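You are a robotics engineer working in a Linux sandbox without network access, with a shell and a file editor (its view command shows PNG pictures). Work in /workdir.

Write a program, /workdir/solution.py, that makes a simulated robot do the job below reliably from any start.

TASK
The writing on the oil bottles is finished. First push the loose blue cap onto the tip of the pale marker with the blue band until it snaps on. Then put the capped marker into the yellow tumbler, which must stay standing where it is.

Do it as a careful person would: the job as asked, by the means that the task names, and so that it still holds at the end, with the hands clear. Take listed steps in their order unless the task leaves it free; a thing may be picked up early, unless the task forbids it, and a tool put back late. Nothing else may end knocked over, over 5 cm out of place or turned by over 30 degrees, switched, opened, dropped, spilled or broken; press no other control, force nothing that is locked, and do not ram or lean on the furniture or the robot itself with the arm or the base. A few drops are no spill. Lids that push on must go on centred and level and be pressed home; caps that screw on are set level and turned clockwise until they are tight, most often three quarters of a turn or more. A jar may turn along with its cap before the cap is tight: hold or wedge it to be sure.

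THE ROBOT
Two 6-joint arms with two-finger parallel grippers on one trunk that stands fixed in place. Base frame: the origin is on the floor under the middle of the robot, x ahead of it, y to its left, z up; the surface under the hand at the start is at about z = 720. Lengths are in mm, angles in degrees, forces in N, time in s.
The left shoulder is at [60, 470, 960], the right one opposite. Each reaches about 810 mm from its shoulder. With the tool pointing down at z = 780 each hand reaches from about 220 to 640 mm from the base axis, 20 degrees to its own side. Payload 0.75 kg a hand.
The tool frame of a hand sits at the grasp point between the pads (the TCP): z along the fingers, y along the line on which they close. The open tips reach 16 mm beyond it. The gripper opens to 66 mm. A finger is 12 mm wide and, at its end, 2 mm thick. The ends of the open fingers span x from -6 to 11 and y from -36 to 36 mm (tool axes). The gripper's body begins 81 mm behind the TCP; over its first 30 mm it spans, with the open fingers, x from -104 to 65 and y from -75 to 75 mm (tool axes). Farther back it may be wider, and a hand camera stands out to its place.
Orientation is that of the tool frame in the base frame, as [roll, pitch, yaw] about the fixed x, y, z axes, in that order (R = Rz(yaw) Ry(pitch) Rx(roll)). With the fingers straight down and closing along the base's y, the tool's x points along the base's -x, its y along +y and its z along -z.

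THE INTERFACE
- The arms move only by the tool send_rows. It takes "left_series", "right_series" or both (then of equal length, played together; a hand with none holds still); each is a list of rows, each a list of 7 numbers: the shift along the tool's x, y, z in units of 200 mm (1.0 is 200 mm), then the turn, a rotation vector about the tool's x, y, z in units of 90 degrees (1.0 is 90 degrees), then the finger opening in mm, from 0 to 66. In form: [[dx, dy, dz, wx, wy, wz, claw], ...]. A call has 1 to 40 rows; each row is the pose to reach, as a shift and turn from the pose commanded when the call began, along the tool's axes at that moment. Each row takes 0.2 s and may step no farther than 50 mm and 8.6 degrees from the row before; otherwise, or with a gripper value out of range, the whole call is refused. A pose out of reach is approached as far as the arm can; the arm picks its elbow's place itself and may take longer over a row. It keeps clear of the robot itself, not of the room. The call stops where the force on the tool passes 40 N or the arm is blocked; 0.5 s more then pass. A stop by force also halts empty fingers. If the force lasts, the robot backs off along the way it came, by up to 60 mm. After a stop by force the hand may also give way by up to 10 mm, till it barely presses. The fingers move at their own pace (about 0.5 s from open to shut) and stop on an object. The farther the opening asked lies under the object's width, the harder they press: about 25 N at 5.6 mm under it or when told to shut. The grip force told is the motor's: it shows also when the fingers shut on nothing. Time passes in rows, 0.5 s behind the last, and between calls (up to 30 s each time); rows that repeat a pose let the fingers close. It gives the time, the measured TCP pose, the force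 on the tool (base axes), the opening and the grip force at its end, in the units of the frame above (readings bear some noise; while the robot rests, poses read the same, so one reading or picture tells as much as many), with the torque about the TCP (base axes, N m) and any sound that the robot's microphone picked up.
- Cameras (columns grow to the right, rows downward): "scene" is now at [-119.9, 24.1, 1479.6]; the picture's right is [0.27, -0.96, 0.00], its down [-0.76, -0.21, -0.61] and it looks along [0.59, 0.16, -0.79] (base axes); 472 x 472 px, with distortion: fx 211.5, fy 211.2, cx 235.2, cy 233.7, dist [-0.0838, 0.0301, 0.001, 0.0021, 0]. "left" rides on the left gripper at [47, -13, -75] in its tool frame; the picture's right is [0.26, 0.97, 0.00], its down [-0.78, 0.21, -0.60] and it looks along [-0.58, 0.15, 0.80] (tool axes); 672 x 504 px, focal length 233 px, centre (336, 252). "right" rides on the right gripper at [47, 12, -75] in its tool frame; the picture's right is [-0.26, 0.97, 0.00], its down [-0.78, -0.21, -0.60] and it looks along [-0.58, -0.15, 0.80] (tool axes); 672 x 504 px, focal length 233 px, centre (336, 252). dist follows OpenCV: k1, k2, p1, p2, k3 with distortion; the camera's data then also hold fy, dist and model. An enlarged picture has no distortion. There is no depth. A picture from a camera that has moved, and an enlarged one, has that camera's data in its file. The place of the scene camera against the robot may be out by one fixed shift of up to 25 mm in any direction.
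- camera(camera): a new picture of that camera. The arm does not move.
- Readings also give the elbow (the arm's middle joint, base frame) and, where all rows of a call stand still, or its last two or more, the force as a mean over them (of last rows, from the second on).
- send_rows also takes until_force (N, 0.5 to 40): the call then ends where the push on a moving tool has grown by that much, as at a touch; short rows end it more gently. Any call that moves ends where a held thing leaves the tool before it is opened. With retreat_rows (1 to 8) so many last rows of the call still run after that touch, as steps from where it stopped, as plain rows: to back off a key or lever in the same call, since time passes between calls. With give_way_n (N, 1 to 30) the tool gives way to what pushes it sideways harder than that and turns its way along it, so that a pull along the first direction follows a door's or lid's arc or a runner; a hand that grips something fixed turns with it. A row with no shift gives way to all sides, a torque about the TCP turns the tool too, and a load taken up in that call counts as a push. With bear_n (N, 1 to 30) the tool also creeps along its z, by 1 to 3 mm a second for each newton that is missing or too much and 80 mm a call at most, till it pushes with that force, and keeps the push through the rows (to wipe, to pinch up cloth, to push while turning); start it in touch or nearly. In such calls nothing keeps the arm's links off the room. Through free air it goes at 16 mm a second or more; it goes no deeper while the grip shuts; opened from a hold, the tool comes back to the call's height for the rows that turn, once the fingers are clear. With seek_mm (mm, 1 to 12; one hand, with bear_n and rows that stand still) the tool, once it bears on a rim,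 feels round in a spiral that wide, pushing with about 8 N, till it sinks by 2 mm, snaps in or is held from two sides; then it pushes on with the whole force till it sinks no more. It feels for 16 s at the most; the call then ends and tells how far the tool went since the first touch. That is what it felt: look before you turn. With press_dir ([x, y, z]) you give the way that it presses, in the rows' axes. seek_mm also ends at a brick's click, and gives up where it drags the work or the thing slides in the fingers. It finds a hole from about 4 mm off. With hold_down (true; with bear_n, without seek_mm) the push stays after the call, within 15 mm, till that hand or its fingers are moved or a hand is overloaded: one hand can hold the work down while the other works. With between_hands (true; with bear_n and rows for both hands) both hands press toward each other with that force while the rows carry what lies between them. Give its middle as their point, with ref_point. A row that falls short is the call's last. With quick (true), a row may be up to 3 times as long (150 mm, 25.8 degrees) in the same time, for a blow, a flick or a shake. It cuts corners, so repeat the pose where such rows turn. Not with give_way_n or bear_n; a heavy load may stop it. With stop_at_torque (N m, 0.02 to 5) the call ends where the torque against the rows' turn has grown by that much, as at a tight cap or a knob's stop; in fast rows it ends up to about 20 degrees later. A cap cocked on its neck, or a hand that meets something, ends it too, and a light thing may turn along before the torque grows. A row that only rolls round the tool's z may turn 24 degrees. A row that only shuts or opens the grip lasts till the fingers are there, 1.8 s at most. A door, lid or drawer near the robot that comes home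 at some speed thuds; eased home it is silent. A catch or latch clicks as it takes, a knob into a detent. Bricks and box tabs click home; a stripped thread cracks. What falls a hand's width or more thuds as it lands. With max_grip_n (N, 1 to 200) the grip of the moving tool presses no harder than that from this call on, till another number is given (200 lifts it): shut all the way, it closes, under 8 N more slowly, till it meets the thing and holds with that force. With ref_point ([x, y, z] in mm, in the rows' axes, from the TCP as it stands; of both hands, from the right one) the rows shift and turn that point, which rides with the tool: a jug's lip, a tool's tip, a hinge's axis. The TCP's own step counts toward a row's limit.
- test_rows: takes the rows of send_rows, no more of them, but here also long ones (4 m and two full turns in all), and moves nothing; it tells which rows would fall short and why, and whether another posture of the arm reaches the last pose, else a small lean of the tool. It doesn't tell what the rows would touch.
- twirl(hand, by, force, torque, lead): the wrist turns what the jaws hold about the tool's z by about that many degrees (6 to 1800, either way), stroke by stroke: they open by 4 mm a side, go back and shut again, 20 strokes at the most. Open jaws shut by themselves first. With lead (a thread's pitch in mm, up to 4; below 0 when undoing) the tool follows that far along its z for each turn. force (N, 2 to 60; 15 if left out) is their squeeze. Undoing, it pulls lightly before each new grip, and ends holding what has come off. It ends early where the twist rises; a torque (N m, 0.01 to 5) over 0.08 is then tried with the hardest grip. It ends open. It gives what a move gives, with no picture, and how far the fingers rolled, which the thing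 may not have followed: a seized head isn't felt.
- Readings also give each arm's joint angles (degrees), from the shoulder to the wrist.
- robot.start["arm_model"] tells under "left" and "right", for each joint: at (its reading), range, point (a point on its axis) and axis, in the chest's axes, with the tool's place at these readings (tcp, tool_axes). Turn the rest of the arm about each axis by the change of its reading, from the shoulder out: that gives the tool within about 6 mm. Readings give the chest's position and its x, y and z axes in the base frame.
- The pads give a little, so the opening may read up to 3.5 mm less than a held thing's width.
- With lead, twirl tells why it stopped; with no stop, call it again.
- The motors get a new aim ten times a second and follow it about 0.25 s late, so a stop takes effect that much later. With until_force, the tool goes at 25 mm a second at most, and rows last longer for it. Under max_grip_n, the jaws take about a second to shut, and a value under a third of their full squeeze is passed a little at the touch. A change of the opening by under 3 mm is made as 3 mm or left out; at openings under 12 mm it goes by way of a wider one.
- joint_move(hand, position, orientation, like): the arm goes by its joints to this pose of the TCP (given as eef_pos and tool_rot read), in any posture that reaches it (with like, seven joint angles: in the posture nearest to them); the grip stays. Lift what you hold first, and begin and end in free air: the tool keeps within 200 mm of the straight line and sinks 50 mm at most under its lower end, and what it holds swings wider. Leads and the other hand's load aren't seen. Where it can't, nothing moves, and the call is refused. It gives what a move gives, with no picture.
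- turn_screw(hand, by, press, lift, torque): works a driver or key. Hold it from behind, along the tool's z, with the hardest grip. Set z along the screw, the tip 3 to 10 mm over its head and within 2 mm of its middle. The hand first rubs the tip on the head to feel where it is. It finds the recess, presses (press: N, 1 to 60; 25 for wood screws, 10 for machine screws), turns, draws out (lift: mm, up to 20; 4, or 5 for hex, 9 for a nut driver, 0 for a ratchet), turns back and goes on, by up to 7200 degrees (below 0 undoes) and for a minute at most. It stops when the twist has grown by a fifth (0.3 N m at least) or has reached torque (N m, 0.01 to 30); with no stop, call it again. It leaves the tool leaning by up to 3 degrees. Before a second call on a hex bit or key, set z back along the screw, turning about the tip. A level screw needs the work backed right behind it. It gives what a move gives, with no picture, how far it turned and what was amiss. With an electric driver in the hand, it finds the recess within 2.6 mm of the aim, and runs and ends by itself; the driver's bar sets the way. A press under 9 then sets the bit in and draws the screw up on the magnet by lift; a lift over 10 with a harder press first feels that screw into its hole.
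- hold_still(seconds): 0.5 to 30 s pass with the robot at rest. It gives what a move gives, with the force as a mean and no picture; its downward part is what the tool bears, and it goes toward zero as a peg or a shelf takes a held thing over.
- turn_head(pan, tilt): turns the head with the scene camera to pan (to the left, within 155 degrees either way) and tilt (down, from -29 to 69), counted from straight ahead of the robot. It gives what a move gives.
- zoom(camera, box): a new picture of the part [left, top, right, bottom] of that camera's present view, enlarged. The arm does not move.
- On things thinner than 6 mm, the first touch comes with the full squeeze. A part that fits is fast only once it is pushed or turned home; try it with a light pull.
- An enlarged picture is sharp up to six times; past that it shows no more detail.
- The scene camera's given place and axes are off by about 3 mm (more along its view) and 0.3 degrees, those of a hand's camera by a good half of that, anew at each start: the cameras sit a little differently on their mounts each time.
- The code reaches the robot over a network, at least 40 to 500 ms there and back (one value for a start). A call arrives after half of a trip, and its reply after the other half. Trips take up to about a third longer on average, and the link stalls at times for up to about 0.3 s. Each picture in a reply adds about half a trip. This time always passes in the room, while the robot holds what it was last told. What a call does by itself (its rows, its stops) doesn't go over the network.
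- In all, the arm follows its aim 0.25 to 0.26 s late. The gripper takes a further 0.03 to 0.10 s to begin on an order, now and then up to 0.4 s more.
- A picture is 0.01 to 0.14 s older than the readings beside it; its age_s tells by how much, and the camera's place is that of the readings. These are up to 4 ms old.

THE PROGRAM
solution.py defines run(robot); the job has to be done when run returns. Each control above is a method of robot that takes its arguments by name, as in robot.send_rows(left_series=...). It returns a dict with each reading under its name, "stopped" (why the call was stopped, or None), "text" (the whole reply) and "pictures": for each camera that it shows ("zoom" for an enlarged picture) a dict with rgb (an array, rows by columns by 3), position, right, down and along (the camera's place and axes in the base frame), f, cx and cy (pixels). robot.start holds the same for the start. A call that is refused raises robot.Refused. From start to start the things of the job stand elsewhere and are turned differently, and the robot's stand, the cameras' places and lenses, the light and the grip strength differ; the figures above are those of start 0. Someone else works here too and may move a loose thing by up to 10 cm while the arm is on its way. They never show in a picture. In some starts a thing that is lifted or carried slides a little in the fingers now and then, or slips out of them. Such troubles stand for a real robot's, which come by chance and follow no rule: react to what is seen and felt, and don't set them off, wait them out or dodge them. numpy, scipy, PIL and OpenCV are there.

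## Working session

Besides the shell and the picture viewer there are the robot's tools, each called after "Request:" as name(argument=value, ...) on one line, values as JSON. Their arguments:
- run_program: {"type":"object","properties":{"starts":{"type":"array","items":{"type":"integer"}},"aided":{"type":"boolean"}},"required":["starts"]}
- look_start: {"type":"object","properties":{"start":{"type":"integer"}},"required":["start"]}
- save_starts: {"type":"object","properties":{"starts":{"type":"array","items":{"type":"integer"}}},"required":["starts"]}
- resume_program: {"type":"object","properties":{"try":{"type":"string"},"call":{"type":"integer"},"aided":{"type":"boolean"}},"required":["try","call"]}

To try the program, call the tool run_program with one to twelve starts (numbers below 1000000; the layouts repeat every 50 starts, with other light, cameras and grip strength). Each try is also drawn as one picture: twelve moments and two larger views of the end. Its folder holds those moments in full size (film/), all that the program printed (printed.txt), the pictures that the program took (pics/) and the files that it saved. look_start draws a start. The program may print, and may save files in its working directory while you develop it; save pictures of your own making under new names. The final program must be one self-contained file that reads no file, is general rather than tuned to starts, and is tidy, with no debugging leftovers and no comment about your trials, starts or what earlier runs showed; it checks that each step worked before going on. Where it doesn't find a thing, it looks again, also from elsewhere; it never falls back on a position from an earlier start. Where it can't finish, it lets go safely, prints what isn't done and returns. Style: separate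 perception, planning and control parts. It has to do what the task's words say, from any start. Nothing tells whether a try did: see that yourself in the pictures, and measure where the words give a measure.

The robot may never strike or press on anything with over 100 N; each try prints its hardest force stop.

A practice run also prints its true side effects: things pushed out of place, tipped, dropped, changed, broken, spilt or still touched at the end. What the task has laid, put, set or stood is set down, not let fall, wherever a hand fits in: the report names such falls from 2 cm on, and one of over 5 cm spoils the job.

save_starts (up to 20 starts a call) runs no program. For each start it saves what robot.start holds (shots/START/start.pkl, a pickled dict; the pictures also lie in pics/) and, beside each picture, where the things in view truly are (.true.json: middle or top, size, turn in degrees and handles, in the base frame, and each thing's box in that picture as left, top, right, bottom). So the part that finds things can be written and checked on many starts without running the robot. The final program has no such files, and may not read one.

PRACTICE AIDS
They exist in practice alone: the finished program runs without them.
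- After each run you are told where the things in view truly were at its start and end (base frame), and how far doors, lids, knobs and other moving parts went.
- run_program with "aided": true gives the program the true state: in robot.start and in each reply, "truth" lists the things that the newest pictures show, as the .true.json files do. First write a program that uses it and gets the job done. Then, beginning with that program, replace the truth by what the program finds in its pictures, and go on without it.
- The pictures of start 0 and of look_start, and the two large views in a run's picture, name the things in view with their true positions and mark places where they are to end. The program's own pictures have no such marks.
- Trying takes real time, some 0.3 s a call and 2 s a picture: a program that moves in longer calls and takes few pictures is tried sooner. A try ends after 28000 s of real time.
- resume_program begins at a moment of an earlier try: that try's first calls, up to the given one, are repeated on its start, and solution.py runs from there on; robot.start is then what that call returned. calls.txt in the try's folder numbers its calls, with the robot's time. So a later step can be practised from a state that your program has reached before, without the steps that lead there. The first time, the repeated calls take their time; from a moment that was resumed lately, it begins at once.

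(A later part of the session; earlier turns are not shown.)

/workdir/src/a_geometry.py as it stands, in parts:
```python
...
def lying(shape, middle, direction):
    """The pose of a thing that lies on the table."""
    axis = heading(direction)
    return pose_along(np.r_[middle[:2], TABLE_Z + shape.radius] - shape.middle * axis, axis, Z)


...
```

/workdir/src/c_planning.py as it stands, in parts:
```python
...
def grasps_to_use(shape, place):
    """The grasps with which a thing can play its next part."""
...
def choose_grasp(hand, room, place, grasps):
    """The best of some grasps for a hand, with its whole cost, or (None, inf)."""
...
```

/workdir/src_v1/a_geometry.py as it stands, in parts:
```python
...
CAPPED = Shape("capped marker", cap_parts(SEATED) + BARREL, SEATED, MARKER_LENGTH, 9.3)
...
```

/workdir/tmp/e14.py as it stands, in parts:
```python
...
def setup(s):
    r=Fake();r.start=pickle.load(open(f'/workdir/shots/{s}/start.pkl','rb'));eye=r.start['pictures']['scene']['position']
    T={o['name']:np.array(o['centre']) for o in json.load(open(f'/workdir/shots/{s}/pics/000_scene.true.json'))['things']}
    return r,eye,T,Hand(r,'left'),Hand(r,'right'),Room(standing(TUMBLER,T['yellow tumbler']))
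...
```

```bash
cd /workdir && cat src/c_planning.py
```

```text
# ======================================================================================
# Planning
# ======================================================================================

def hand_spheres(opening):
    """Spheres (x, y, z, radius) in the tool frame that cover a hand; the first six are its fingertips."""
    finger = ((1.5, 1.5, 11, 5), (2, 3.5, 0, 8), (2, 6, -14, 11), (3, 9, -33, 17), (6, 12, -57, 25))
    return np.array([(x, side * (opening / 2 + y), z, r) for x, y, z, r in finger for side in (-1, 1)]
                    + [(x, y, -89, 21) for x in (-9, 9) for y in (-60, -30, 0, 30, 60)]
                    + [(46, y, -81, 17) for y in (-12, 12)]
                    + [(-45, 0, -112, 26), (-85, 0, -114, 32), (0, 0, -125, 35), (0, 0, -165, 35)], float)


FINGERTIPS = 6


def placed(t, spheres):
    return np.c_[apply(t, spheres[:, :3]), spheres[:, 3]]


def gap(a, b):
    """The least distance between two sets of spheres."""
    if not len(a) or not len(b):
        return np.inf
    return float(np.min(np.linalg.norm(a[:, None, :3] - b[None, :, :3], axis=2) - a[:, None, 3] - b[None, :, 3]))


def sight_gap(eye, point, spheres):
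    """How far the line of sight to a point passes from the spheres."""
    line = point - eye
    share = np.clip((spheres[:, :3] - eye) @ line / (line @ line), 0, 1)
    return float(np.min(np.linalg.norm(eye + share[:, None] * line - spheres[:, :3], axis=1) - spheres[:, 3]))


NO_SPHERES = np.zeros((0, 4))
PLATE_FRONT, PLATE_TOP = 190.0, 840.0       # the plate that the arms stand on
CLUTTER_FRONT, CLUTTER_TOP = 700.0, 960.0   # the far side of the table, where the bottles are


class Room:
    """What a hand has to keep clear of: the furniture, the tumbler and any further spheres."""

    def __init__(self, tumbler, others=NO_SPHERES):
        self.tumbler, self.others = tumbler, others

    def tumbler_gap(self, spheres):
        """The distance from the tumbler's wall, on either side of it."""
        local = spheres[:, :3] - self.tumbler[:3, 3]
        points = np.c_[np.hypot(local[:, 0], local[:, 1]) - TUMBLER_FOOT, local[:, 2]]
        wall = np.array([TUMBLER_RIM - TUMBLER_FOOT, TUMBLER_HEIGHT])
        share = np.clip(points @ wall / (wall @ wall), 0, 1)
        return float(np.min(np.linalg.norm(points - share[:, None] * wall, axis=1) - spheres[:, 3]))

    def side_gap(self, spheres):
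        """The distance from everything but the table's top."""
        x, _, z, r = spheres.T
        plate = np.maximum(x - PLATE_FRONT, z - PLATE_TOP) - r
        clutter = np.maximum(CLUTTER_FRONT - x, z - CLUTTER_TOP) - r
        return min(plate.min(), clutter.min(), self.tumbler_gap(spheres), gap(spheres, self.others))

    def gap(self, spheres):
        return min(self.side_gap(spheres), float(np.min(spheres[:, 2] - spheres[:, 3])) - TABLE_Z)


def shortfall(value, wanted):
    """A cost that is 0 from the wanted value on and 1 at zero."""
    return max(0.0, 1 - value / wanted) ** 2


def posture_cost(arm, q):
    """High near joint limits, and for a stretched arm, whose friction reads as a large force."""
    slack = arm.slack(q)
    return np.inf if slack < 2 else 3 * shortfall(slack, 20) + 4 * shortfall(q[2] - 20, 40)


PAD = np.array([1.5, 0.0, 16.0])    # the middle of the fingertips' ends, in the tool frame
GRASP_OPENING, RELEASE_OPENING = 40.0, 30.0
OVER_RIM = TUMBLER_HEIGHT + 18      # a lift that takes the marker's lower end well over the tumbler's rim


@dataclass
class Grasp:
    """A tool pose in the frame of a thing, and what speaks against it."""
    tool: np.ndarray
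    cost: float


def grasp_at(point, approach, camera_side, depth):
    """The tool pose with the fingertips `depth` beyond a point between them."""
    tool = pose_along(point, approach, camera_side)
    return tool @ pose(position=depth * Z - PAD)


def lying_grasps(place, spots, leans):
    """Grasps across a lying thing. spots, leans: {place on the axis or lean toward its start: cost}."""
    axis = unit(place[:3, 2] * [1, 1, 0])
    for (s, spot_cost), (lean, lean_cost), roll, side in itertools.product(
            spots.items(), leans.items(), (0, -8, 8), (-1, 1)):
        approach = turn(axis, roll) @ turn(np.cross(Z, axis), lean) @ -Z
        point = on_axis(place, s)
        lowest = 4.5 * abs(np.sin(np.radians(lean))) + (GRASP_OPENING / 2 + 2) * abs(np.sin(np.radians(roll)))
        depth = (point[2] - TABLE_Z - 2.5 - lowest + 0.15 * abs(roll)) / -approach[2]
        yield Grasp(inverse(place) @ grasp_at(point, approach, side * axis, depth),
                    spot_cost + lean_cost + 0.1 * abs(roll))


def upright_cap_grasps(place, leans):
    """Grasps of a standing cap's upper end, with the pads beside the clip."""
    point = on_axis(place, CAP.middle) + 15 * Z
    for direction, (lean, lean_cost) in itertools.product(range(0, 360, 10), leans.items()):
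        side = heading(direction)
        closing = np.cross(Z, side)
        yield Grasp(inverse(place) @ grasp_at(point, turn(closing, lean) @ -Z, side, 15 - abs(lean) / 8),
                    lean_cost + 3 * (closing @ place[:3, 0]) ** 2)


def grasps_to_stand(place):
    """Grasps of the marker that leave its tip free, and the hand off the table once it stands on its end."""
    for grasp in lying_grasps(place, {46: 0.1, 56: 0, 66: 0.1}, {0: 0, -8: 0, -16: 0, -30: 0.2}):
        spheres = placed(grasp.tool, hand_spheres(2 * MARKER.radius))
        headroom = MARKER_LENGTH - np.max(spheres[:, 2] + spheres[:, 3])
        if headroom > 8:
            yield Grasp(grasp.tool, grasp.cost + 2 * shortfall(headroom, 35))


def grasps_to_use(shape, place):
    """The grasps with which a thing can play its next part."""
    if shape is CAPPED:
        return lying_grasps(place, {115: 0}, {36: 0, 30: 0.4})
    if shape is not CAP:
        return grasps_to_stand(place)
    if not is_upright(place):
        return lying_grasps(place, {13: 0}, {43: 0, 33: 0.5})
    if place[2, 2] > 0:
        return []
    return upright_cap_grasps(place, {a: (a / 25) ** 2 for a in (0, -15, 15, -30, 30)})


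def grasps_to_move(shape, place):
    """The grasps that only serve to take a thing to a better place."""
    if is_upright(place):
        leans = (-45, 45) if place[2, 2] > 0 else (0, -20, 20, -40, 40)
        return upright_cap_grasps(place, {a: abs(a) / 45 for a in leans})
    spots = [CAP.middle] if shape is CAP else range(40, 121, 20)
    return lying_grasps(place, {s: abs(s - shape.middle) / 60 for s in spots},
                        {a: abs(a) / 45 for a in (-42, -20, 0, 20, 42)})


def backed_off(tool):
    """Where a hand is just before it takes a thing at a tool pose, or just after."""
    return shifted(tool @ along(-24), 8 * Z)


def table_cost(hand, room, tool, limit=np.inf):
    """What speaks against a hand going down to the table at a tool pose."""
    cost = 0.0
    for stage in (tool, backed_off(tool)):
        q = hand.posture_for(stage)
        cost += posture_cost(hand.arm, q) / 2
        if cost >= limit:
            return np.inf
        spheres = hand.spheres(q, GRASP_OPENING, load=False)
        clear = min(room.side_gap(spheres), room.gap(spheres[FINGERTIPS:]) + 10)
        cost += 6 * shortfall(clear, 35) if clear > 9 else np.inf
    return cost


def choose_grasp(hand, room, place, grasps):
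    """The best of some grasps for a hand, with its whole cost, or (None, inf)."""
    best, least = None, np.inf
    for grasp in sorted(grasps, key=lambda g: g.cost):
        cost = grasp.cost + table_cost(hand, room, place @ grasp.tool, least - grasp.cost)
        if cost < least:
            best, least = grasp, cost
    return best, least


def air_cost(hand, room, tool, least_gap, wanted_gap):
    """What speaks against a hand being at a tool pose in the air."""
    q = hand.posture_for(tool)
    cost = posture_cost(hand.arm, q)
    if np.isinf(cost):
        return cost
    clear = room.gap(hand.spheres(q))
    return cost + 4 * shortfall(clear, wanted_gap) if clear > least_gap else np.inf


def cheapest(options, lack):
    """The choice of the cheapest (cost, choice) option."""
    cost, choice = min(options, key=lambda option: option[0], default=(np.inf, None))
    if np.isinf(cost):
        raise Trouble(lack)
    return choice


def plan_lookout(hand, room, tool):
    """A tool pose well above a grasp, from which the hand's camera sees the place."""
    options = []
    for upright, distance in itertools.product((1, 0.5, 0), (170, 130, 210)):
        lookout = aligned(tool, (1 - upright) * tool[:3, 2] - upright * Z) @ along(-distance)
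        options.append((air_cost(hand, room, lookout, 25, 60) + 0.3 * (1 - upright) + abs(distance - 170) / 200,
                        lookout))
    return cheapest(options, f"the {hand.side} hand has no place to look from")


def plan_wait(hand, room, spots):
    """Where a hand waits out of the way: at its own side if empty, else low over the table."""
    if not hand.held:
        spot = hand.arm.shoulder * [1, 0.8, 1] + [250, 0, 50]
        return pose_along(spot, -Z, hand.arm.shoulder - spot)
    middle, outward = on_axis(hand.load, hand.held.middle), np.sign(hand.arm.shoulder[1]) * Y
    shifts = [np.r_[spot, TABLE_Z + height] + aside * outward - middle
              for spot, aside, height in itertools.product(spots, (0, 90, 180), (55, 130, 220))]
    return cheapest([(air_cost(hand, room, shifted(hand.pose, shift), 15, 60) + np.linalg.norm(shift * [1, 1, 3]) / 400,
                      shifted(hand.pose, shift)) for shift in shifts], f"the {hand.side} hand can't make way")


def plan_rest(hand, taker, room, spots):
    """Where a hand puts down what it holds, so that `taker` gets a good grasp of it: the thing's pose."""
    shape, approach = hand.held, hand.grip[2, :3]       # the tool's z in the thing's frame
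    upward = spun(180 - np.degrees(np.arctan2(approach[1], approach[0])))
    places = [lying(shape, spot, a) @ upward for spot in spots for a in range(0, 360, 30)]
    if shape is CAP:
        places += [standing(shape, spot) @ spun(a) for spot in spots for a in range(0, 360, 45)]
    options = []
    for place in places:
        tool = place @ inverse(hand.grip)
        clear = room.side_gap(thing_spheres(shape, place))
        if clear > 20:
            away = np.linalg.norm(tool[:3, 3] - hand.pose[:3, 3]) / 400 + angle_between(tool[:3, 0], hand.pose[:3, 0]) / 200
            options.append((table_cost(hand, room, tool) + 3 * shortfall(clear, 60) + away, place))
    best, least = None, np.inf
    for cost, place in sorted(options, key=lambda option: option[0]):
        if cost >= least:
            break
        cost += min(choose_grasp(taker, room, place, grasps_to_use(shape, place))[1], 30)
        if cost < least:
            best, least = place, cost
    return cheapest([(least, best)], f"there is no place to put the {shape.name} down")


def plan_stow(hand, room):
    """How the capped marker is to stand in the tumbler, cap down: its pose against the tumbler's foot."""
    options = []
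    leans = [(0, 0)] + list(itertools.product((8, 14), range(0, 360, 30)))
    for (tilt, way), roll in itertools.product(leans, range(0, 360, 15)):
        tip = (TUMBLER_FLOOR + 7 + 0.15 * tilt) * Z - 0.75 * tilt * heading(way)
        place = pose_along(tip, leaning(tilt, way), heading(roll)) @ along(-SEATED)
        tool = shifted(place, room.tumbler[:3, 3]) @ inverse(hand.grip)
        low, high = hand.posture_for(tool), hand.posture_for(shifted(tool, OVER_RIM * Z))
        cost = (posture_cost(hand.arm, low) + posture_cost(hand.arm, high)) / 2 + 0.2 * (tilt == 0)
        if np.isfinite(cost):
            clear = room.gap(hand.spheres(low, RELEASE_OPENING, load=False))
            if clear > 5:
                options.append((cost + 4 * shortfall(clear, 20) + np.abs(high - hand.q)[3:].sum() / 600, place))
    return cheapest(options, "the hand can't stand the marker in the tumbler")


def plan_route(hand, room, goal):
    """Postures by which a hand gets to a tool pose by its joints, as clear of the room as can be."""
    end = hand.posture_for(goal)
    if hand.arm.slack(end) < 0:
        raise Trouble(f"the {hand.side} hand can't reach its goal")
    ends = [(hand.spheres(q), room.gap(hand.spheres(q))) for q in (hand.q, end)]

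    def lack(q):
        """By how much a posture is too near to something; the ends of the way may be nearer than its middle."""
        spheres = hand.spheres(q)
        wanted = min([35] + [clear + 0.2 * np.abs(spheres - there).max() - 2 for there, clear in ends])
        return max(1 - room.gap(spheres) / wanted, 0) if wanted > 1 else 0

    options = []
    ways = ((0, 0), (50, 0), (100, 0), (60, 60), (150, 0), (120, 100), (200, 60))   # up, and back
    for first, last in sorted(itertools.product(ways, ways), key=lambda pair: sum(map(sum, pair))):
        vias = [hand.posture_for(shifted(tool, up * Z + back * unit((hand.arm.shoulder - tool[:3, 3]) * [1, 1, 0])))
                for tool, (up, back) in ((hand.pose, first), (goal, last)) if up]
        if all(hand.arm.slack(q) > 0 for q in vias):
            route = [hand.q] + vias + [end]
            worst = max(lack(q) for a, b in zip(route, route[1:])
                        for q in np.linspace(a, b, int(np.abs(b - a).max() / 3) + 2))
            options.append((worst if worst < 0.6 else np.inf, route[1:]))
            if worst == 0:
                break
    return cheapest(options, f"there is no clear way for the {hand.side} hand")


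def cap_on_axis(marker, cap, depth):
    """The cap's pose, in line with the marker, with its mouth `depth` past the nib's point."""
    return pose(aligned(cap, marker[:3, 2])[:3, :3], on_axis(marker, depth - CAP_LENGTH))


UNDER_FINGERTIPS = pose(position=PAD)       # the pose in the tool frame of a cap that is being pressed
STANDOFF = 60.0                             # how far over its seat a cap is brought first


def hiding_cost(eye, marker, spheres):
    """What speaks against a hand hiding the standing marker's ends from the scene camera."""
    return sum(weight * shortfall(max(sight_gap(eye, on_axis(marker, s), spheres), 0), 22)
               for s, weight in ((-10, 1), (15, 2), (BLUE_BAND, 0.7)))


def over_options(hand, grip, room, eye, marker):
    """Ways for a hand to seat a cap on the standing marker: (cost, tool pose)."""
    for roll in range(0, 360, 20):
        tool = marker @ spun(roll) @ along(SEATED) @ inverse(grip)
        low, high = (hand.posture_for(shifted(tool, -s * marker[:3, 2])) for s in (0, STANDOFF))
        cost = (posture_cost(hand.arm, low) + posture_cost(hand.arm, high)) / 2
        if np.isfinite(cost):
            spheres = hand.spheres(low, RELEASE_OPENING, load=False)
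            clear = room.gap(spheres)
            if clear > 10:
                yield (cost + 3 * shortfall(clear, 30) + shortfall(low[2] - 40, 50) + hiding_cost(eye, marker, spheres)
                       + np.abs(low - hand.q)[3:].sum() / 300), tool


def plan_over(hand, grip, room, eye, marker):
    return cheapest(over_options(hand, grip, room, eye, marker), f"the {hand.side} hand can't get over the marker")


def plan_stand(hand, presser, room, eye, spots):
    """Where and how the marker is to stand on its rear end, so that the other hand can cap it: its pose."""
    options = []
    for spot, (tilt, way), roll in itertools.product(spots, ((0, 0), (8, -90), (8, -45)), range(0, 360, 15)):
        marker = pose_along(np.r_[spot, TABLE_Z], -leaning(tilt, way), heading(roll)) @ along(-MARKER_LENGTH)
        q = hand.posture_for(marker @ inverse(hand.grip))
        cost = posture_cost(hand.arm, q) + tilt / 25
        if np.isfinite(cost):
            spheres = hand.spheres(q, load=False)
            aside = room.side_gap(np.vstack([spheres, thing_spheres(MARKER, marker)]))
            clear = min(room.gap(spheres), aside - 10)
            if clear > 10:
                options.append((cost + 3 * shortfall(clear, 35) + hiding_cost(eye, marker, spheres), (marker, spheres)))
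    grips = [UNDER_FINGERTIPS] + ([presser.grip] if presser.held else [])
    best, least = None, np.inf
    for cost, (marker, spheres) in sorted(options, key=lambda option: option[0])[:80]:
        if cost < least:
            around = Room(room.tumbler, np.vstack([room.others, spheres]))
            cost += np.mean([min((c for c, _ in over_options(presser, grip, around, eye, marker)), default=np.inf)
                             for grip in grips])
            if cost < least:
                best, least = marker, cost
    return cheapest([(least, best)], "there is no place to stand the marker")
```

```bash
cd /workdir && cat src/d_control.py && cat src/e_task.py
```

```text
# ======================================================================================
# Control
# ======================================================================================

ROW_UNITS = np.array([200.0] * 3 + [90.0] * 3)
STIFFNESS = np.array([3.5] * 3 + [1.05] * 3)        # of the joints, in N m per degree
OFFSET_SPREAD = np.array([1.0, 0.7, 1.0, 3.0, 2.0, 3.5, 10.0, 10.0, 4.0])
OFFSET_DRIFT = np.array([0.3, 0.25, 0.3, 1.5, 1.2, 1.5, 2.5, 2.5, 1.5])     # from one posture to quite another


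class Hand:
    """One arm with its gripper and camera. It is sent to true poses, and makes up for its joints' friction."""

    def __init__(self, robot, side):
        self.robot, self.side = robot, side
        self.arm = Kinematics(robot.start["arm_model"][side], np.array(robot.start["chest position"], float))
        self.camera, self.mount = Camera(robot, side), None
        self.offsets, self.covariance = np.zeros(9), np.diag(OFFSET_SPREAD ** 2)
        self.extra_lag = np.zeros((2, 6))
        self.held, self.grip = None, None       # the shape in the fingers and its pose in the tool frame
        self.ready = False                      # whether that grip suits what comes next
        self.opening, self.heard = 66.0, ""
        self.note(robot.start)
        self.fitted_at, self.command = self.q, None
        self.start_mount = inverse(self.arm.frames(self.q)[2]) @ camera_pose(self.camera.whole)

    # ---- where it is

    def note(self, reply):
        self.reply, self.width = reply, reply[self.side + "_gripper_width"]
        self.heard += reply.get("heard") or ""
        rotation = Rotation.from_euler("xyz", reply[self.side + "_tool_rot"], degrees=True).as_matrix()
        self.note_pose(pose(rotation, reply[self.side + "_eef_pos"]))

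    def note_pose(self, reading):
        q = self.arm.solve(reading)
        self.q = self.q if q is None else q

    @property
    def pose(self):
        return self.arm.true_pose(self.q, self.offsets)

    @property
    def load(self):
        """The pose of the held thing."""
        return self.pose @ self.grip

    @property
    def eye(self):
        return self.pose @ (self.start_mount if self.mount is None else self.mount)

    @property
    def has_something(self):
        return self.opening == 0 and 9 < self.width < 38

    def posture_for(self, tool):
        q = self.arm.solve(shifted(tool, -self.offsets[6:]))
        return None if q is None else q - self.offsets[:6]

    def spheres(self, q, opening=None, load=True):
        """Spheres that cover the hand, the forearm and what is held, in a posture."""
        elbow, wrist, tool = self.arm.frames(q + self.offsets[:6])
        parts = [placed(tool, hand_spheres(self.width if opening is None else opening)),
                 np.c_[np.linspace(wrist, elbow, 7), np.full(7, 40.0)]]
        if load and self.held:
            parts.append(thing_spheres(self.held, tool @ self.grip))
        return np.vstack(parts) + np.r_[self.offsets[6:], 0]

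    # ---- its camera

    def look(self, spheres, margin, offsets=None):
        """A View from the hand's camera; with offsets, one by which these can be fitted."""
        picture = self.camera.picture(self.eye, spheres, margin)
        if self.mount is None:
            self.mount = inverse(self.arm.frames(self.q)[2]) @ camera_pose(picture)
        self.note_pose(camera_pose(picture) @ inverse(self.mount))
        tool = ToolPose(self.arm, self.q, offsets) if offsets else self.pose
        return View(picture, self.camera.white, Chain(tool, self.mount))

    def doubt(self):
        """Offsets to be fitted anew; they drift the more, the farther the arm has moved since the last fit."""
        drift = OFFSET_DRIFT * min(0.3 + np.abs(self.q - self.fitted_at).max() / 100, 1.2)
        return Offsets(self.offsets, self.covariance + np.diag(drift ** 2))

    def believe(self, offsets):
        self.offsets, self.covariance, self.fitted_at = offsets.values, offsets.covariance, self.q

    # ---- moving

    def take_command(self):
        """Make the pose that the arm is told to hold a known one, as all rows count from it."""
        self.command = self.q
        self.note(self.robot.joint_move(hand=self.side, position=list(self.reply[self.side + "_eef_pos"]),
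                                        orientation=list(self.reply[self.side + "_tool_rot"]),
                                        like=list(self.reply[self.side + "_joint angles"])))

    def lag(self, q):
        """By how much each joint stays over its command after it moved down the scale, and up it."""
        out = np.hypot(*(self.arm.frames(q)[1] - self.arm.shoulder)[:2])
        return self.extra_lag + [[0.13, 0.9 + 0.0039 * out, 0.8, 0.3, 0.3, 0.2],
                                 [-0.13, 0.2, -0.25, -0.3, -0.3, -0.2]]

    def at_ease(self, q):
        """The command that leaves the joints' friction unloaded at a posture, so that they don't creep."""
        return q - self.lag(q).mean(axis=0)

    def row_to(self, command):
        step = step_between(self.arm.frames(self.command)[2], self.arm.frames(command)[2])
        return [float(v) for v in np.r_[step / ROW_UNITS, self.opening]]

    def play(self, commands):
        """Send joint commands as rows of tool poses, within the limits of rows and calls."""
        dense, last = [], self.command
        for command in commands:
            span = step_between(self.arm.frames(last)[2], self.arm.frames(command)[2])
            count = int(max(np.linalg.norm(span[:3]) / 40, np.linalg.norm(span[3:]) / 7.5)) + 1
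            dense += list(np.linspace(last, command, count + 1)[1:])
            last = command
        while dense:
            rows = list(itertools.takewhile(lambda row: np.linalg.norm(row[3:6]) < 1.6, map(self.row_to, dense[:40])))
            reply = self.robot.send_rows(**{self.side + "_series": rows})
            self.note(reply)
            if reply["stopped"]:
                self.command, self.stopped = self.q, True
                raise Trouble(f"the {self.side} hand was stopped: {reply['stopped']}")
            self.command, dense = dense[len(rows) - 1], dense[len(rows):]

    def follow(self, postures, pace=25.0, touching=False):
        """Go through postures at `pace` mm a row, with each joint's command ahead by its dead band."""
        commands, q, over = [], self.q, self.q - self.command
        ways = np.full(6, -1)
        for goal in postures:
            moving = np.abs(goal - q) > 0.04
            ways[moving] = (goal > q)[moving]
            span = step_between(self.arm.frames(q)[2], self.arm.frames(goal)[2])
            count = int(max(np.linalg.norm(span[:3]) / pace, np.abs(goal - q).max() / (0.25 * pace))) + 1
            for between in np.linspace(q, goal, count + 1)[1:]:
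                over = np.where(moving, self.lag(between)[ways, range(6)], over)
                commands.append(between - over)
            q = goal
        self.play(commands + [commands[-1], commands[-1], self.at_ease(q)])
        if not touching:
            missed = np.where(ways >= 0, self.q - q, 0)
            self.extra_lag[ways, range(6)] = np.clip(self.extra_lag[ways, range(6)] + 0.7 * missed, -0.8, 0.8)

    def glide(self, goal, pace=12.0, tolerance=None, touching=False):
        """Go straight to a tool pose; with a tolerance, correct till the fingertips are that near."""
        start = self.pose
        span = step_between(start, goal)
        count = int(max(np.linalg.norm(span[:3]) / 25, np.linalg.norm(span[3:]) / 8)) + 1
        postures = [self.posture_for(start @ twist(span * k / count)) for k in range(1, count + 1)]
        if any(self.arm.slack(q) < -6 for q in postures):
            raise Trouble(f"the {self.side} hand can't go straight to its goal")
        self.follow(postures, pace, touching)
        for _ in range(3 if tolerance else 0):
            if np.linalg.norm(apply(self.pose, PAD) - apply(goal, PAD)) < tolerance:
                break
            self.follow(postures[-1:], pace)

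    def set_fingers(self, opening):
        self.opening = opening
        self.play([self.at_ease(self.q)] * 4)

    def press(self, done):
        """Bear straight ahead with the fingertips, harder and harder, till done() or till they sink.

        Each joint's command leads by what its share of the force will bend it, so the push stays in line.
        """
        start, rest = self.pose, self.at_ease(self.q)
        levers = np.array([apply(self.arm.true_pose(self.q + 0.01 * e, self.offsets), PAD) - apply(start, PAD)
                           for e in np.eye(6)])
        strain = levers / np.radians(0.01) / 1000 @ start[:3, 2] / STIFFNESS
        for force in range(6, 46, 3):
            self.play([rest + (force - 1.5) * strain, rest + force * strain])
            print('   F', force, step_between(start, self.pose), self.reply[self.side + '_force'], self.reply['left_force'])
            if done() or np.linalg.norm(apply(self.pose, PAD) - apply(start, PAD)) > 8:
                break
        self.play(np.linspace(self.command, rest, 4)[1:])


# ======================================================================================
# The job
# ======================================================================================

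class Job:
    """The steps of the job, each with its check, and the way back from a step that failed."""

    def __init__(self, robot):
        self.robot, self.table = robot, Table(robot)
        self.hands = self.left, self.right = Hand(robot, "left"), Hand(robot, "right")
        self.marker = MARKER    # the marker's present shape: bare, loosely capped or capped
        self.spots = None       # places that are known to be on the table's free part
        self.stowed = False

    # ---- knowing where things are

    def missing(self):
        """The kinds of things that are neither in a hand nor known to be on the table."""
        known = list(self.table.places) + [hand.held for hand in self.hands]
        if self.marker is not MARKER and MARKER in known:
            self.marker = MARKER
        kinds = [(TUMBLER,), (MARKER,), (CAP,)] if self.marker is MARKER else [(TUMBLER,), (self.marker, MARKER)]
        return [kind for kind in kinds if kind[0] not in known]

    def survey(self):
        """Find all that isn't in a hand."""
        for shape in list(self.table.places):
            quality = self.table.confirm(shape)
            if quality.bad(0) or not quality.good(0) and shape is not TUMBLER:
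                del self.table.places[shape]
        views = self.table.search(self.missing(), self.table.look)
        if self.missing():
            raise Trouble(f"the {self.missing()[0][0].name} is not to be seen")
        if self.spots is None:
            self.table.gauge(views)
            ends = [on_axis(self.table.places[shape], shape.middle)[:2] for shape in (MARKER, CAP)]
            self.spots = [spot + [x, 0] for spot in np.linspace(*ends, 4) for x in (-45, 0, 45)]
        print('survey', {s.name: on_axis(p, s.middle) for s, p in self.table.places.items()})

    def confirm(self, shape):
        """Make sure that a thing has not been moved; tells whether the scene camera could see it."""
        before = self.table.places[shape]
        quality = self.table.confirm(shape)
        if quality.bad(0) or np.linalg.norm(step_between(before, self.table.places[shape])[:3]) > 8:
            raise Trouble(f"the {shape.name} is not where it was")
        return quality.good(0)

    def sight(self, hand, shape, search, unsure=1.5, landmarks=()):
        """Set a hand's offsets right by a thing on the table, and by such others as its camera takes in."""
        offsets, places = hand.doubt(), self.table.places
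        shapes = [shape] + [other for other in landmarks if other is not shape
                            and hand.camera.takes_in(hand.eye, thing_spheres(other, places[other]))]
        views = [hand.look(thing_spheres(s, places[s]), search, offsets) for s in shapes]
        chains = [(s, resting(s, places[s], unsure if s is shape else 2, 1.5)) for s in shapes]
        if not fit(views, chains, search=search).good(0, view=0):
            raise Trouble(f"the {hand.side} hand doesn't see the {shape.name}")
        hand.believe(offsets)
        places[shape] = chains[0][1].pose
        print('  offsets', hand.side, hand.offsets, 'sd', np.sqrt(np.diag(hand.covariance)))

    def check_grip(self, hand):
        """See how the thing lies in a hand."""
        if not hand.has_something:
            raise Trouble(f"the {hand.side} hand doesn't hold the {hand.held.name}")
        view = hand.look(thing_spheres(hand.held, hand.load), 25)
        grip = find_grip(view, hand.held, hand.pose, hand.grip)
        if grip is None:
            raise Trouble(f"the {hand.held.name} is not seen in the {hand.side} hand")
        print('  grip', hand.side, step_between(hand.grip, grip), grip[:3, 3], grip[:3, 2] * 57.3, hand.width)
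        hand.grip = grip

    def watch(self, hands, search, resting_shapes=()):
        """Fit hands, what they hold and things on the table to the pictures of their cameras and the scene's.

        The last thing has to be seen, and none may be plainly amiss in the last hand's picture.
        """
        holders = [hand for hand in hands if hand.held]
        things = [(hand.held, hand.load) for hand in holders] + [(s, self.table.places[s]) for s in resting_shapes]
        spheres = np.vstack([thing_spheres(*thing) for thing in things])
        offsets = {hand: hand.doubt() for hand in hands}
        views = [self.table.look(spheres, search + 5)] + [h.look(spheres, search + 5, offsets[h]) for h in hands]
        grips = [gripped(hand.held, hand.grip, 1.5, 2) for hand in holders]
        chains = [(hand.held, Chain(ToolPose(hand.arm, hand.q, offsets[hand]), grip))
                  for hand, grip in zip(holders, grips)]
        chains += [(shape, resting(shape, self.table.places[shape], 2, 0)) for shape in resting_shapes]
        quality = fit(views, chains, search=search)
        for number, (shape, _) in enumerate(chains):
            if quality.bad(number, view=-1) or not quality.good(number) and not (resting_shapes and number == 0):
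                raise Trouble(f"the {shape.name} is not seen where it should be")
        for hand in hands:
            hand.believe(offsets[hand])
        for hand, grip in zip(holders, grips):
            print('  ', hand.side, 'grip step', step_between(hand.grip, grip.pose), 'offsets', hand.offsets)
            hand.grip = grip.pose
        self.table.places.update((shape, chain.pose) for shape, chain in chains[len(holders):])
        if len(holders) == 2:
            rel = inverse(self.left.load) @ self.right.load
            print('  mouth', on_axis(rel, CAP_LENGTH), 'tilt', rel[:2, 2] * 57.3)
        if self.left.held: print('  rear', on_axis(self.left.load, 130), self.left.load[:3, 2] * 57.3)

    # ---- getting about

    def room(self, *aside, spheres=NO_SPHERES):
        """The room with the things on the table, but for those set aside, and with further spheres."""
        things = [thing_spheres(shape, place) for shape, place in self.table.places.items()
                  if shape not in aside + (TUMBLER,)]
        return Room(self.table.places[TUMBLER], np.vstack([spheres] + things))

    def other(self, hand):
        return self.right if hand is self.left else self.left

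    def travel(self, hand, goal, *aside):
        other = self.other(hand)
        hand.follow(plan_route(hand, self.room(*aside, spheres=other.spheres(other.q)), goal))

    def make_way(self, hand, tools):
        """Have the other hand step aside if it is near to some tool poses of this one."""
        other = self.other(hand)
        needed = np.vstack([hand.spheres(q) for q in [hand.q] + [hand.posture_for(tool) for tool in tools]])
        if gap(needed, other.spheres(other.q)) < (50 if other.held else 80):
            self.travel(other, plan_wait(other, self.room(spheres=needed), self.spots))

    # ---- taking and putting down

    def pick(self, hand, shape, grasp):
        def tool():
            return self.table.places[shape] @ grasp.tool

        lookout = plan_lookout(hand, self.room(shape), tool())
        self.make_way(hand, [lookout, tool()])
        hand.opening = GRASP_OPENING
        self.travel(hand, lookout)
        self.confirm(TUMBLER)
        self.sight(hand, shape, 45, unsure=1.5 if self.confirm(shape) else 15, landmarks=list(self.table.places))
        self.travel(hand, backed_off(tool()), shape)
        self.sight(hand, shape, 15)
        hand.glide(tool() @ along(-5), tolerance=1.3)
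        hand.glide(tool(), pace=5, touching=True)
        print('  at', step_between(tool(), hand.pose), hand.width)
        lifted = shifted(backed_off(tool()), 12 * Z)
        hand.set_fingers(0)
        hand.held, hand.grip = shape, centred(inverse(hand.pose) @ self.table.places.pop(shape))
        hand.glide(lifted)
        self.check_grip(hand)

    def put_down(self, hand, taker):
        shape = hand.held
        place = plan_rest(hand, taker, self.room(), self.spots)
        self.make_way(hand, [place @ inverse(hand.grip)])
        self.travel(hand, shifted(place, 30 * Z) @ inverse(hand.grip))
        self.check_grip(hand)
        self.watch([hand], 15)
        hand.glide(shifted(place, 8 * Z) @ inverse(hand.grip), tolerance=1.5)
        hand.glide(shifted(place, 1.5 * Z) @ inverse(hand.grip), pace=5, touching=True)
        hand.set_fingers(GRASP_OPENING)
        hand.held, hand.ready, self.table.places[shape] = None, False, place
        hand.glide(shifted(backed_off(hand.pose), 25 * Z))

    def fetch(self, hand, shape):
        """Take a thing so that it can be used; if it lies badly for that, move it first."""
        if hand.held is shape and hand.ready:
            return
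        if hand.held:
            self.put_down(hand, hand)
        place = self.table.places[shape]
        grasp, cost = choose_grasp(hand, self.room(shape), place, grasps_to_use(shape, place))
        print('fetch', shape.name, 'cost %.1f' % cost)
        if cost > 4:
            grasp, cost = choose_grasp(hand, self.room(shape), place, grasps_to_move(shape, place))
            print('  move cost %.1f' % cost)
            self.pick(hand, shape, grasp)
            return self.fetch(hand, shape)
        self.pick(hand, shape, grasp)
        hand.ready = True

    # ---- capping

    def stand_marker(self):
        left, right = self.hands
        marker = plan_stand(left, right, self.room(), self.table.eye[:3, 3], self.spots)
        print('stand', on_axis(marker, 130), marker[:3, 2] * 57.3)
        self.make_way(left, [marker @ inverse(left.grip)])
        self.travel(left, shifted(marker, 22 * Z) @ inverse(left.grip))
        self.check_grip(left)
        self.watch([left], 20)
        left.glide(shifted(marker, 6 * Z) @ inverse(left.grip), pace=8, tolerance=1.5)
        left.glide(shifted(marker, -1.5 * Z) @ inverse(left.grip), pace=4, touching=True)

    def go_over_marker(self, grip, height):
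        """Bring the right hand to where a cap at `grip` would be that high over its seat."""
        left, right = self.hands
        tool = plan_over(right, grip, self.room(spheres=left.spheres(left.q, load=False)), self.table.eye[:3, 3], left.load)
        self.travel(right, shifted(tool, -height * left.load[:3, 2]))

    def in_line(self, grip, depth):
        """The right hand's pose with a cap at `grip` on the marker's axis, its mouth `depth` past the nib's point."""
        return cap_on_axis(self.left.load, self.right.pose @ grip, depth) @ inverse(grip)

    def slip_cap_on(self):
        left, right = self.hands
        self.go_over_marker(right.grip, STANDOFF)
        self.check_grip(right)
        self.watch(self.hands, 20)
        right.glide(self.in_line(right.grip, -10), pace=8, tolerance=1.0)
        self.watch(self.hands, 6)
        right.glide(self.in_line(right.grip, -3), pace=5, tolerance=1.0)
        right.heard = ""
        right.glide(self.in_line(right.grip, COLLAR - 3), pace=4, touching=True)
        right.set_fingers(RELEASE_OPENING)
        left.grip = inverse(left.pose) @ pose(aligned(right.load, left.load[:3, 2])[:3, :3], left.load[:3, 3])
        self.marker, left.held, right.held, right.ready = LOOSELY_CAPPED, LOOSELY_CAPPED, None, False
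        right.glide(right.pose @ along(-35))

    def press_cap_home(self):
        left, right = self.hands
        if angle_between(right.pose[:3, 2], left.load[:3, 2]) > 8:
            self.go_over_marker(UNDER_FINGERTIPS, 25)
        self.watch(self.hands, 8)
        right.opening = 0
        right.glide(self.in_line(UNDER_FINGERTIPS, COLLAR - 12), pace=5)
        right.glide(self.in_line(UNDER_FINGERTIPS, COLLAR - 5), pace=5, tolerance=0.8)
        right.glide(self.in_line(UNDER_FINGERTIPS, COLLAR), pace=3, touching=True)
        right.press(lambda: "snap" in right.heard)
        right.glide(self.in_line(UNDER_FINGERTIPS, COLLAR - 30))
        if "snap" not in right.heard:
            raise Trouble("the cap did not snap on")
        self.marker, left.held, left.ready = CAPPED, CAPPED, False
        right.opening = GRASP_OPENING
        self.travel(right, plan_wait(right, self.room(), self.spots))
        left.glide(shifted(left.pose, 25 * Z))

    # ---- stowing

    def stow(self):
        hand = self.left
        self.confirm(TUMBLER)
        place = plan_stow(hand, self.room())

        def tool(lift):
            return shifted(place, self.table.places[TUMBLER][:3, 3] + lift * Z) @ inverse(hand.grip)

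        print('stow', place[:3, 2] * 57.3, tool(0)[:3, 2] * 57.3, 'gap', self.room().gap(hand.spheres(hand.posture_for(tool(0)), RELEASE_OPENING, load=False)))
        self.travel(hand, tool(OVER_RIM))
        self.check_grip(hand)
        self.watch([hand], 20, [TUMBLER])
        hand.glide(tool(OVER_RIM - 8))
        hand.glide(tool(60), pace=10)
        self.watch([hand], 5, [TUMBLER])
        hand.glide(tool(0), pace=8, touching=True)
        hand.set_fingers(RELEASE_OPENING)
        hand.held, hand.ready = None, False
        hand.glide(shifted(hand.pose @ along(-45), 25 * Z), pace=8)
        view = hand.look(thing_spheres(TUMBLER, self.table.places[TUMBLER]), 10)
        print('blue', blue_in_tumbler(view, self.table.places[TUMBLER]))
        self.travel(hand, plan_wait(hand, self.room(), self.spots))

    def go_on(self):
        for hand in self.hands:
            hand.take_command()
        self.survey()
        self.fetch(self.right, CAP)
        self.fetch(self.left, MARKER)
        self.stand_marker()
        self.slip_cap_on()
        self.press_cap_home()
        self.fetch(self.left, CAPPED)
        self.stow()


def run(robot):
    Job(robot).go_on()
```

```bash
cd /workdir && cat src/debug.py && cat tmp/e15.py && cat tmp/e14.py && cat dev.py && cat show.py && cat mkresume.py
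```

```text
# ---- development only
import pickle, time
from PIL import Image
np.set_printoptions(precision=1, suppress=True, linewidth=200)
_fit = fit
_n = [0]
def draw(view, things, reach=1.5):
    im = view.rgb.copy()
    for e in outline(view, things):
        match_edge(view, e, reach)
        for p, o, f, h in zip(e.pixels, e.offsets, e.found, e.hidden):
            c = (0,255,0) if f and abs(o) < 0.8+0.3*e.scale else (255,160,0) if f else (255,0,255) if h else (255,0,0)
            cv2.circle(im, tuple(int(v) for v in np.floor(p)), 1, c, -1)
    return im
def fit(views, things, *a, **k):
    q = _fit(views, things, *a, **k)
    import inspect
    who = inspect.stack()[1].function
    if who != 'search_table':
        _n[0] += 1
        now = [(s, c.pose) for s, c in things]
        ims = [draw(v, now) for v in views]
        ims = [np.pad(i, ((0, 504-len(i)), (0, 0), (0, 0))) for i in ims]
        Image.fromarray(np.hstack(ims)).save(f'fit_{_n[0]:03d}_{who}.jpg', quality=88)
        print(f'  fit {_n[0]} {who}', [s.name for s, _ in things], 'agree', q.agree.astype(int).tolist(), 'differ', q.differ.astype(int).tolist())
    return q

class Recorder:
    def __init__(self, robot):
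        self._r, self.start, self.Refused, self.log, self.n = robot, robot.start, robot.Refused, [], 0
    def __getattr__(self, name):
        if name.startswith('_'): raise AttributeError(name)
        f = getattr(self._r, name)
        def call(**k):
            r = f(**k)
            self.n += 1
            job = _job[0]
            self.log.append(dict(n=self.n, name=name, args=k, reply={a: b for a, b in r.items() if a != 'pictures'},
                                 cmd=job and hasattr(job, 'right') and (job.left.command.copy(), job.right.command.copy())))
            extra = [l for l in r.get('text', '').split('\n') if name != 'zoom' and not l.startswith(('clock', 'left', 'right', 'chest', 'head', 'truth'))]
            if extra or r.get('stopped'): print('   >>', self.n, name, r.get('stopped'), extra)
            pickle.dump(self.log, open('log.pkl', 'wb'))
            return r
        return call
_job = [None]
def _state(job):
    return dict(places={s.name: p for s, p in job.table.places.items()}, height=job.table.height.step,
                hands={h.side: dict({k: getattr(h, k) for k in vars(h) if isinstance(getattr(h, k), (np.ndarray, float, int))}, held=h.held and h.held.name) for h in (job.left, job.right)})
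def checkpoint(job, name):
    job.robot.hold_still(seconds=0.5)
    pickle.dump(_state(job), open(f'state_{name}.pkl', 'wb'))
    print('checkpoint', name, 'call', job.robot.n)
def restore(robot, start, state):
    shapes = {s.name: s for s in (MARKER, CAP, CAPPED, TUMBLER)}
    class Quiet:
        def __init__(s): s.start = start
        def joint_move(s, **k): return start
    job = Job(Quiet())
    job.robot = job.table.camera.robot = robot
    job.table.places = {shapes[n]: p for n, p in state['places'].items()}
    job.table.height.step = state['height']
    for h in (job.left, job.right):
        h.robot = h.camera.robot = robot
        vars(h).update(state['hands'][h.side]); h.held = shapes.get(h.held)
    _job[0] = job
    return job
_init = Job.__init__
def _job_init(self, robot):
    _job[0] = self
    _init(self, robot)
Job.__init__ = _job_init
_run = run
def run(robot):
    pickle.dump(dict(robot.start), open('start.pkl', 'wb'))
    try:
        _run(Recorder(robot))
    except Trouble as t:
        import traceback
        print(traceback.format_exc()[-900:])
exec(open('/workdir/tmp/e14.py').read().split("if __name__")[0])
for s in range(20):
    r,eye,T,L,R,room=setup(s);L.width=R.width=18
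    mk=lying(MARKER,T['blue marker'],88);cap=pose_along(T['blue marker cap']+[0,0,18],-Z,-Y)
    spots=[p+[x,0] for p in np.linspace(T['blue marker'][:2],T['blue marker cap'][:2],4) for x in (-45,0,45)]
    t=time.time()
    g2,c2=choose_grasp(R,room,cap,grasps_to_use(CAP,cap));R.q=R.posture_for(backed_off(cap@g2.tool));R.held,R.grip=CAP,inverse(g2.tool)
    g,c=choose_grasp(L,room,mk,grasps_to_use(MARKER,mk))
    print(s,T['yellow tumbler'][:2],'cap %.1f mk %.1f'%(c2,c),end=' ')
    if c>4:
        g,c=choose_grasp(L,room,mk,grasps_to_move(MARKER,mk));L.q=L.posture_for(backed_off(mk@g.tool));L.held,L.grip=MARKER,inverse(g.tool)
        mk=plan_rest(L,L,room,spots);g,c2=choose_grasp(L,room,mk,grasps_to_use(MARKER,mk));print('move %.1f %.1f'%(c,c2),end=' ')
    L.q=L.posture_for(backed_off(mk@g.tool));L.held,L.grip=MARKER,inverse(g.tool)
    print(L.grip[:3,3].round(),L.grip[:3,2].round(1),end=' ')
    m=plan_stand(L,R,room,eye,spots);n=len(plan_route(L,room,shifted(m,22*Z)@inverse(L.grip)));L.q=L.posture_for(m@inverse(L.grip))
    rm=Room(room.tumbler,L.spheres(L.q,load=False));o=min(over_options(R,R.grip,rm,eye,m),key=lambda o:o[0])
    print('stand',n,on_axis(m,130)[:2].round(),m[:3,2].round(1),L.q.round(),'over %.1f'%o[0],R.posture_for(o[1]).round())
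    L.held=CAPPED;L.q=L.posture_for(shifted(L.pose,25*Z));pl=plan_rest(L,L,room,spots);n=len(plan_route(L,room,shifted(pl,30*Z)@inverse(L.grip)))
    g,c=choose_grasp(L,room,pl,grasps_to_use(CAPPED,pl));L.q=L.posture_for(backed_off(pl@g.tool));L.grip=inverse(g.tool)
    print('     rest',n,on_axis(pl,60)[:2].round(),pl[:2,2].round(1),'%.1f'%c,L.grip[:3,2].round(1),L.q.round(),end=' ')
    st=plan_stow(L,room);tl=shifted(st,room.tumbler[:3,3])@inverse(L.grip)
    rt=plan_route(L,room,shifted(tl,OVER_RIM*Z))
    print('stow',st[:3,2].round(2),tl[:3,2].round(1),rt[-1].round(),len(rt),'gap %.0f'%room.gap(L.spheres(L.posture_for(tl),30,load=False)),'%.1fs'%(time.time()-t))
exec(open('/workdir/dev.py').read())
import time
class Fake:
    def joint_move(s,**k): return s.start
def setup(s):
    r=Fake();r.start=pickle.load(open(f'/workdir/shots/{s}/start.pkl','rb'));eye=r.start['pictures']['scene']['position']
    T={o['name']:np.array(o['centre']) for o in json.load(open(f'/workdir/shots/{s}/pics/000_scene.true.json'))['things']}
    return r,eye,T,Hand(r,'left'),Hand(r,'right'),Room(standing(TUMBLER,T['yellow tumbler']))
if __name__=='__main__':
  for s in (0,8,6,4):
    r,eye,T,L,R,room=setup(s)
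    mk=lying(MARKER,T['blue marker'],88)
    print(s,T['yellow tumbler'],T['blue marker'],eye,r.start['left_eef_pos'],r.start['right_eef_pos'])
    for sp,lean,side in itertools.product((46,56,66),(0,-15,-30),(1,-1)):
        g=[g for g in lying_grasps(mk,{sp:0},{lean:0})][(side+1)//2]
        pick=table_cost(L,room,mk@g.tool)
        grip=inverse(g.tool);best=(np.inf,)
        for y,(tilt,way),roll in itertools.product((-120,-60,0),((0,0),(10,-90),(10,-45)),range(0,360,15)):
            up=turn(np.cross(Z,heading(way)),tilt)@Z
            m=pose_along([T['blue marker'][0]-20,y,720],-up,heading(roll))@along(-130)
            q=L.posture_for(m@g.tool);c=posture_cost(L.arm,q)
            if np.isinf(c): continue
            cl=room.gap(L.spheres(q,18,load=False))
            if cl<10: continue
            c+=3*shortfall(cl,35)+tilt/20
            if c<best[0]: best=(round(c,2),y,tilt,way,q.round(),round(cl),(m@g.tool)[:3,2].round(1))
        print('  ',sp,lean,side,'pick %.1f'%pick,best)
import pickle,json,glob,sys
from PIL import Image
for f in ['a_geometry','b_perception','c_planning','d_control']: exec(open(f'/workdir/src/{f}.py').read())
np.set_printoptions(precision=2,suppress=True,linewidth=250)
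def loadpic(n):
    p={k:(np.array(v) if isinstance(v,list) else v) for k,v in json.load(open(n+'.json')).items()};p['rgb']=np.array(Image.open(n+'.png').convert('RGB'));return p
def draw(view,things,up=1,reach=1.5):
    im=cv2.resize(view.rgb,None,fx=up,fy=up,interpolation=cv2.INTER_CUBIC)
    for e in outline(view,things):
        match_edge(view,e,reach)
        for p,o,f,h in zip(e.pixels,e.offsets,e.found,e.hidden):
            c=(0,255,0) if f and abs(o)<0.8+0.3*e.scale else (255,160,0) if f else (255,0,255) if h else (255,0,0)
            cv2.circle(im,tuple(np.floor(p*up).astype(int)),1,c,-1)
    return im
def sheet(ims,cols,name='/workdir/tmp/a.png',size=None):
    if size: ims=[cv2.resize(i,(int(i.shape[1]*size/i.shape[0]),size),interpolation=cv2.INTER_AREA) for i in ims]
    H=max(i.shape[0] for i in ims);W=max(i.shape[1] for i in ims)
    out=np.zeros((H*((len(ims)+cols-1)//cols),W*cols,3),np.uint8)
    for k,i in enumerate(ims): out[k//cols*H:k//cols*H+i.shape[0],k%cols*W:k%cols*W+i.shape[1]]=i
    Image.fromarray(out).save(name)
import sys,glob,numpy as np,cv2
from PIL import Image
# show.py cols height RUN:n1,n2 RUN:n ...   (fit pictures by number, or file patterns)
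cols=int(sys.argv[1]);H=int(sys.argv[2])
fs=[]
for spec in sys.argv[3:]:
    r,items=spec.split(':'); a,b=r.split('_'); run=f'/workdir/runs/{a}_start{b}'
    for a in items.split(','):
        fs+=sorted(glob.glob(f'{run}/fit_{int(a):03d}_*')) if a.isdigit() else sorted(glob.glob(f'{run}/{a}'))
ims=[]
for f in fs:
    i=np.array(Image.open(f).convert('RGB'));i=cv2.resize(i,(int(i.shape[1]*H/i.shape[0]),H),interpolation=cv2.INTER_AREA)
    cv2.putText(i,'/'.join(f.split('/')[3:])[:-4],(3,13),0,.45,(255,0,0));ims.append(i)
rows=[np.hstack(ims[k:k+cols]) for k in range(0,len(ims),cols)];W=max(r.shape[1] for r in rows)
Image.fromarray(np.vstack([np.pad(r,((0,0),(0,W-r.shape[1]),(0,0))) for r in rows])).save('/workdir/tmp/a.png')
# mkresume.py RUN state expfile : builds solution.py for resume_program
import sys,glob,pickle,base64,zlib,subprocess,numpy as np
run=glob.glob(f'/workdir/runs/{sys.argv[1]}*')[0]
root=run if len(sys.argv)<5 else glob.glob(f'/workdir/runs/{sys.argv[4]}*')[0]
start=pickle.load(open(root+'/start.pkl','rb'));state=pickle.load(open(f'{run}/state_{sys.argv[2]}.pkl','rb'))
for p in start['pictures'].values():
    p['rgb']=np.repeat(np.repeat(p['rgb'][::8,::8],8,0),8,1)
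blob=base64.b64encode(zlib.compress(pickle.dumps((start,state)))).decode()
open('/workdir/tmp/tail.py','w').write(f'''
import base64, zlib
def run(robot):
    robot = Recorder(robot)
    start, state = pickle.loads(zlib.decompress(base64.b64decode("{blob}")))
    experiment(restore(robot, start, state), robot)
'''+open(sys.argv[3]).read())
subprocess.run('bash build.sh src/debug.py tmp/tail.py',shell=True,cwd='/workdir')
```

```bash
cd /workdir && cat > tmp/e16.py <<'EOF'
exec(open('/workdir/tmp/e14.py').read().split("if __name__")[0])
for s in range(20):
    r,eye,T,L,R,room=setup(s)
    print(s,{k:v.round() for k,v in T.items() if k in ('blue marker','yellow tumbler')}, L.arm.shoulder.round(), [k for k in T if k not in ('blue marker','yellow tumbler','blue marker cap')])
r,eye,T,L,R,room=setup(8)
for y in range(100,-200,-40):
    row=[]
    for x in range(240,460,40):
        best=min((choose_grasp(L,room,p,grasps_to_use(CAPPED,p))[1],a) for a in range(0,360,30) for p in [lying(CAPPED,np.array([x,y]),a)])
        row.append('%4.1f@%3d'%best)
    print(y,row)
EOF
python tmp/e16.py
```

```text
0 {'blue marker': array([352.,  59., 729.]), 'yellow tumbler': array([386., 231., 791.])} [ 60. 470. 960.] []
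1 {'blue marker': array([402., 109., 729.]), 'yellow tumbler': array([451., 284., 791.])} [ 60. 470. 960.] []
2 {'blue marker': array([352., 109., 729.]), 'yellow tumbler': array([322., 296., 791.])} [ 60. 470. 960.] []
3 {'blue marker': array([352., 109., 729.]), 'yellow tumbler': array([362., 287., 791.])} [ 60. 470. 960.] []
4 {'blue marker': array([402.,  59., 729.]), 'yellow tumbler': array([519., 144., 791.])} [ 60. 470. 960.] []
5 {'blue marker': array([352.,  59., 729.]), 'yellow tumbler': array([389., 240., 791.])} [ 60. 470. 960.] []
6 {'blue marker': array([402.,  59., 729.]), 'yellow tumbler': array([499.,  30., 791.])} [ 60. 470. 960.] []
7 {'blue marker': array([402.,  59., 729.]), 'yellow tumbler': array([458., 191., 791.])} [ 60. 470. 960.] []
8 {'blue marker': array([302., 109., 729.]), 'yellow tumbler': array([389., 177., 791.])} [ 60. 470. 960.] []
9 {'blue marker': array([352.,  59., 729.]), 'yellow tumbler': array([286., 202., 791.])} [ 60. 470. 960.] []
10 {'blue marker': array([402.,  59., 729.]), 'yellow tumbler': array([432., 225., 791.])} [ 60. 470. 960.] []
11 {'blue marker': array([402.,  59., 729.]), 'yellow tumbler': array([487.,  42., 791.])} [ 60. 470. 960.] []
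12 {'blue marker': array([352.,  59., 729.]), 'yellow tumbler': array([366., 201., 791.])} [ 60. 470. 960.] []
13 {'blue marker': array([352.,  59., 729.]), 'yellow tumbler': array([457., 116., 791.])} [ 60. 470. 960.] []
14 {'blue marker': array([352.,  59., 729.]), 'yellow tumbler': array([473., 236., 791.])} [ 60. 470. 960.] []
15 {'blue marker': array([352.,  59., 729.]), 'yellow tumbler': array([365., 243., 791.])} [ 60. 470. 960.] []
16 {'blue marker': array([402.,  59., 729.]), 'yellow tumbler': array([489.,  99., 791.])} [ 60. 470. 960.] []
17 {'blue marker': array([302., 109., 729.]), 'yellow tumbler': array([306., 307., 791.])} [ 60. 470. 960.] []
18 {'blue marker': array([402., 109., 729.]), 'yellow tumbler': array([502., 200., 791.])} [ 60. 470. 960.] []
19 {'blue marker': array([402.,   9., 729.]), 'yellow tumbler': array([451., 202., 791.])} [ 60. 470. 960.] []
100 [' 2.7@330', ' 7.7@330', ' 4.4@270', ' 1.1@240', ' 0.7@210', ' 0.1@210']
60 [' 3.5@330', ' inf@  0', ' inf@  0', ' 3.7@210', ' 0.4@180', ' 0.6@210']
20 [' 1.7@  0', ' 5.2@  0', ' inf@  0', ' 6.1@210', ' 0.4@180', ' 0.0@180']
-20 [' 0.2@ 30', ' 1.4@ 30', ' 3.7@ 30', ' 5.0@150', ' 0.5@180', ' 0.3@180']
-60 [' 0.2@ 60', ' 0.4@ 60', ' 0.5@ 60', ' 0.8@ 60', ' 0.4@150', ' 0.2@150']
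-100 [' 0.1@ 60', ' 0.1@ 60', ' 0.3@ 90', ' 0.2@ 90', ' 0.4@ 90', ' 0.2@150']
-140 [' 0.3@ 60', ' 0.6@ 60', ' 0.2@ 90', ' 0.2@ 90', ' 0.6@ 90', ' 0.6@120']
-180 [' 1.2@ 60', ' 1.9@ 60', ' 0.3@ 90', ' 0.7@120', ' 0.7@120', ' 1.8@120']
```

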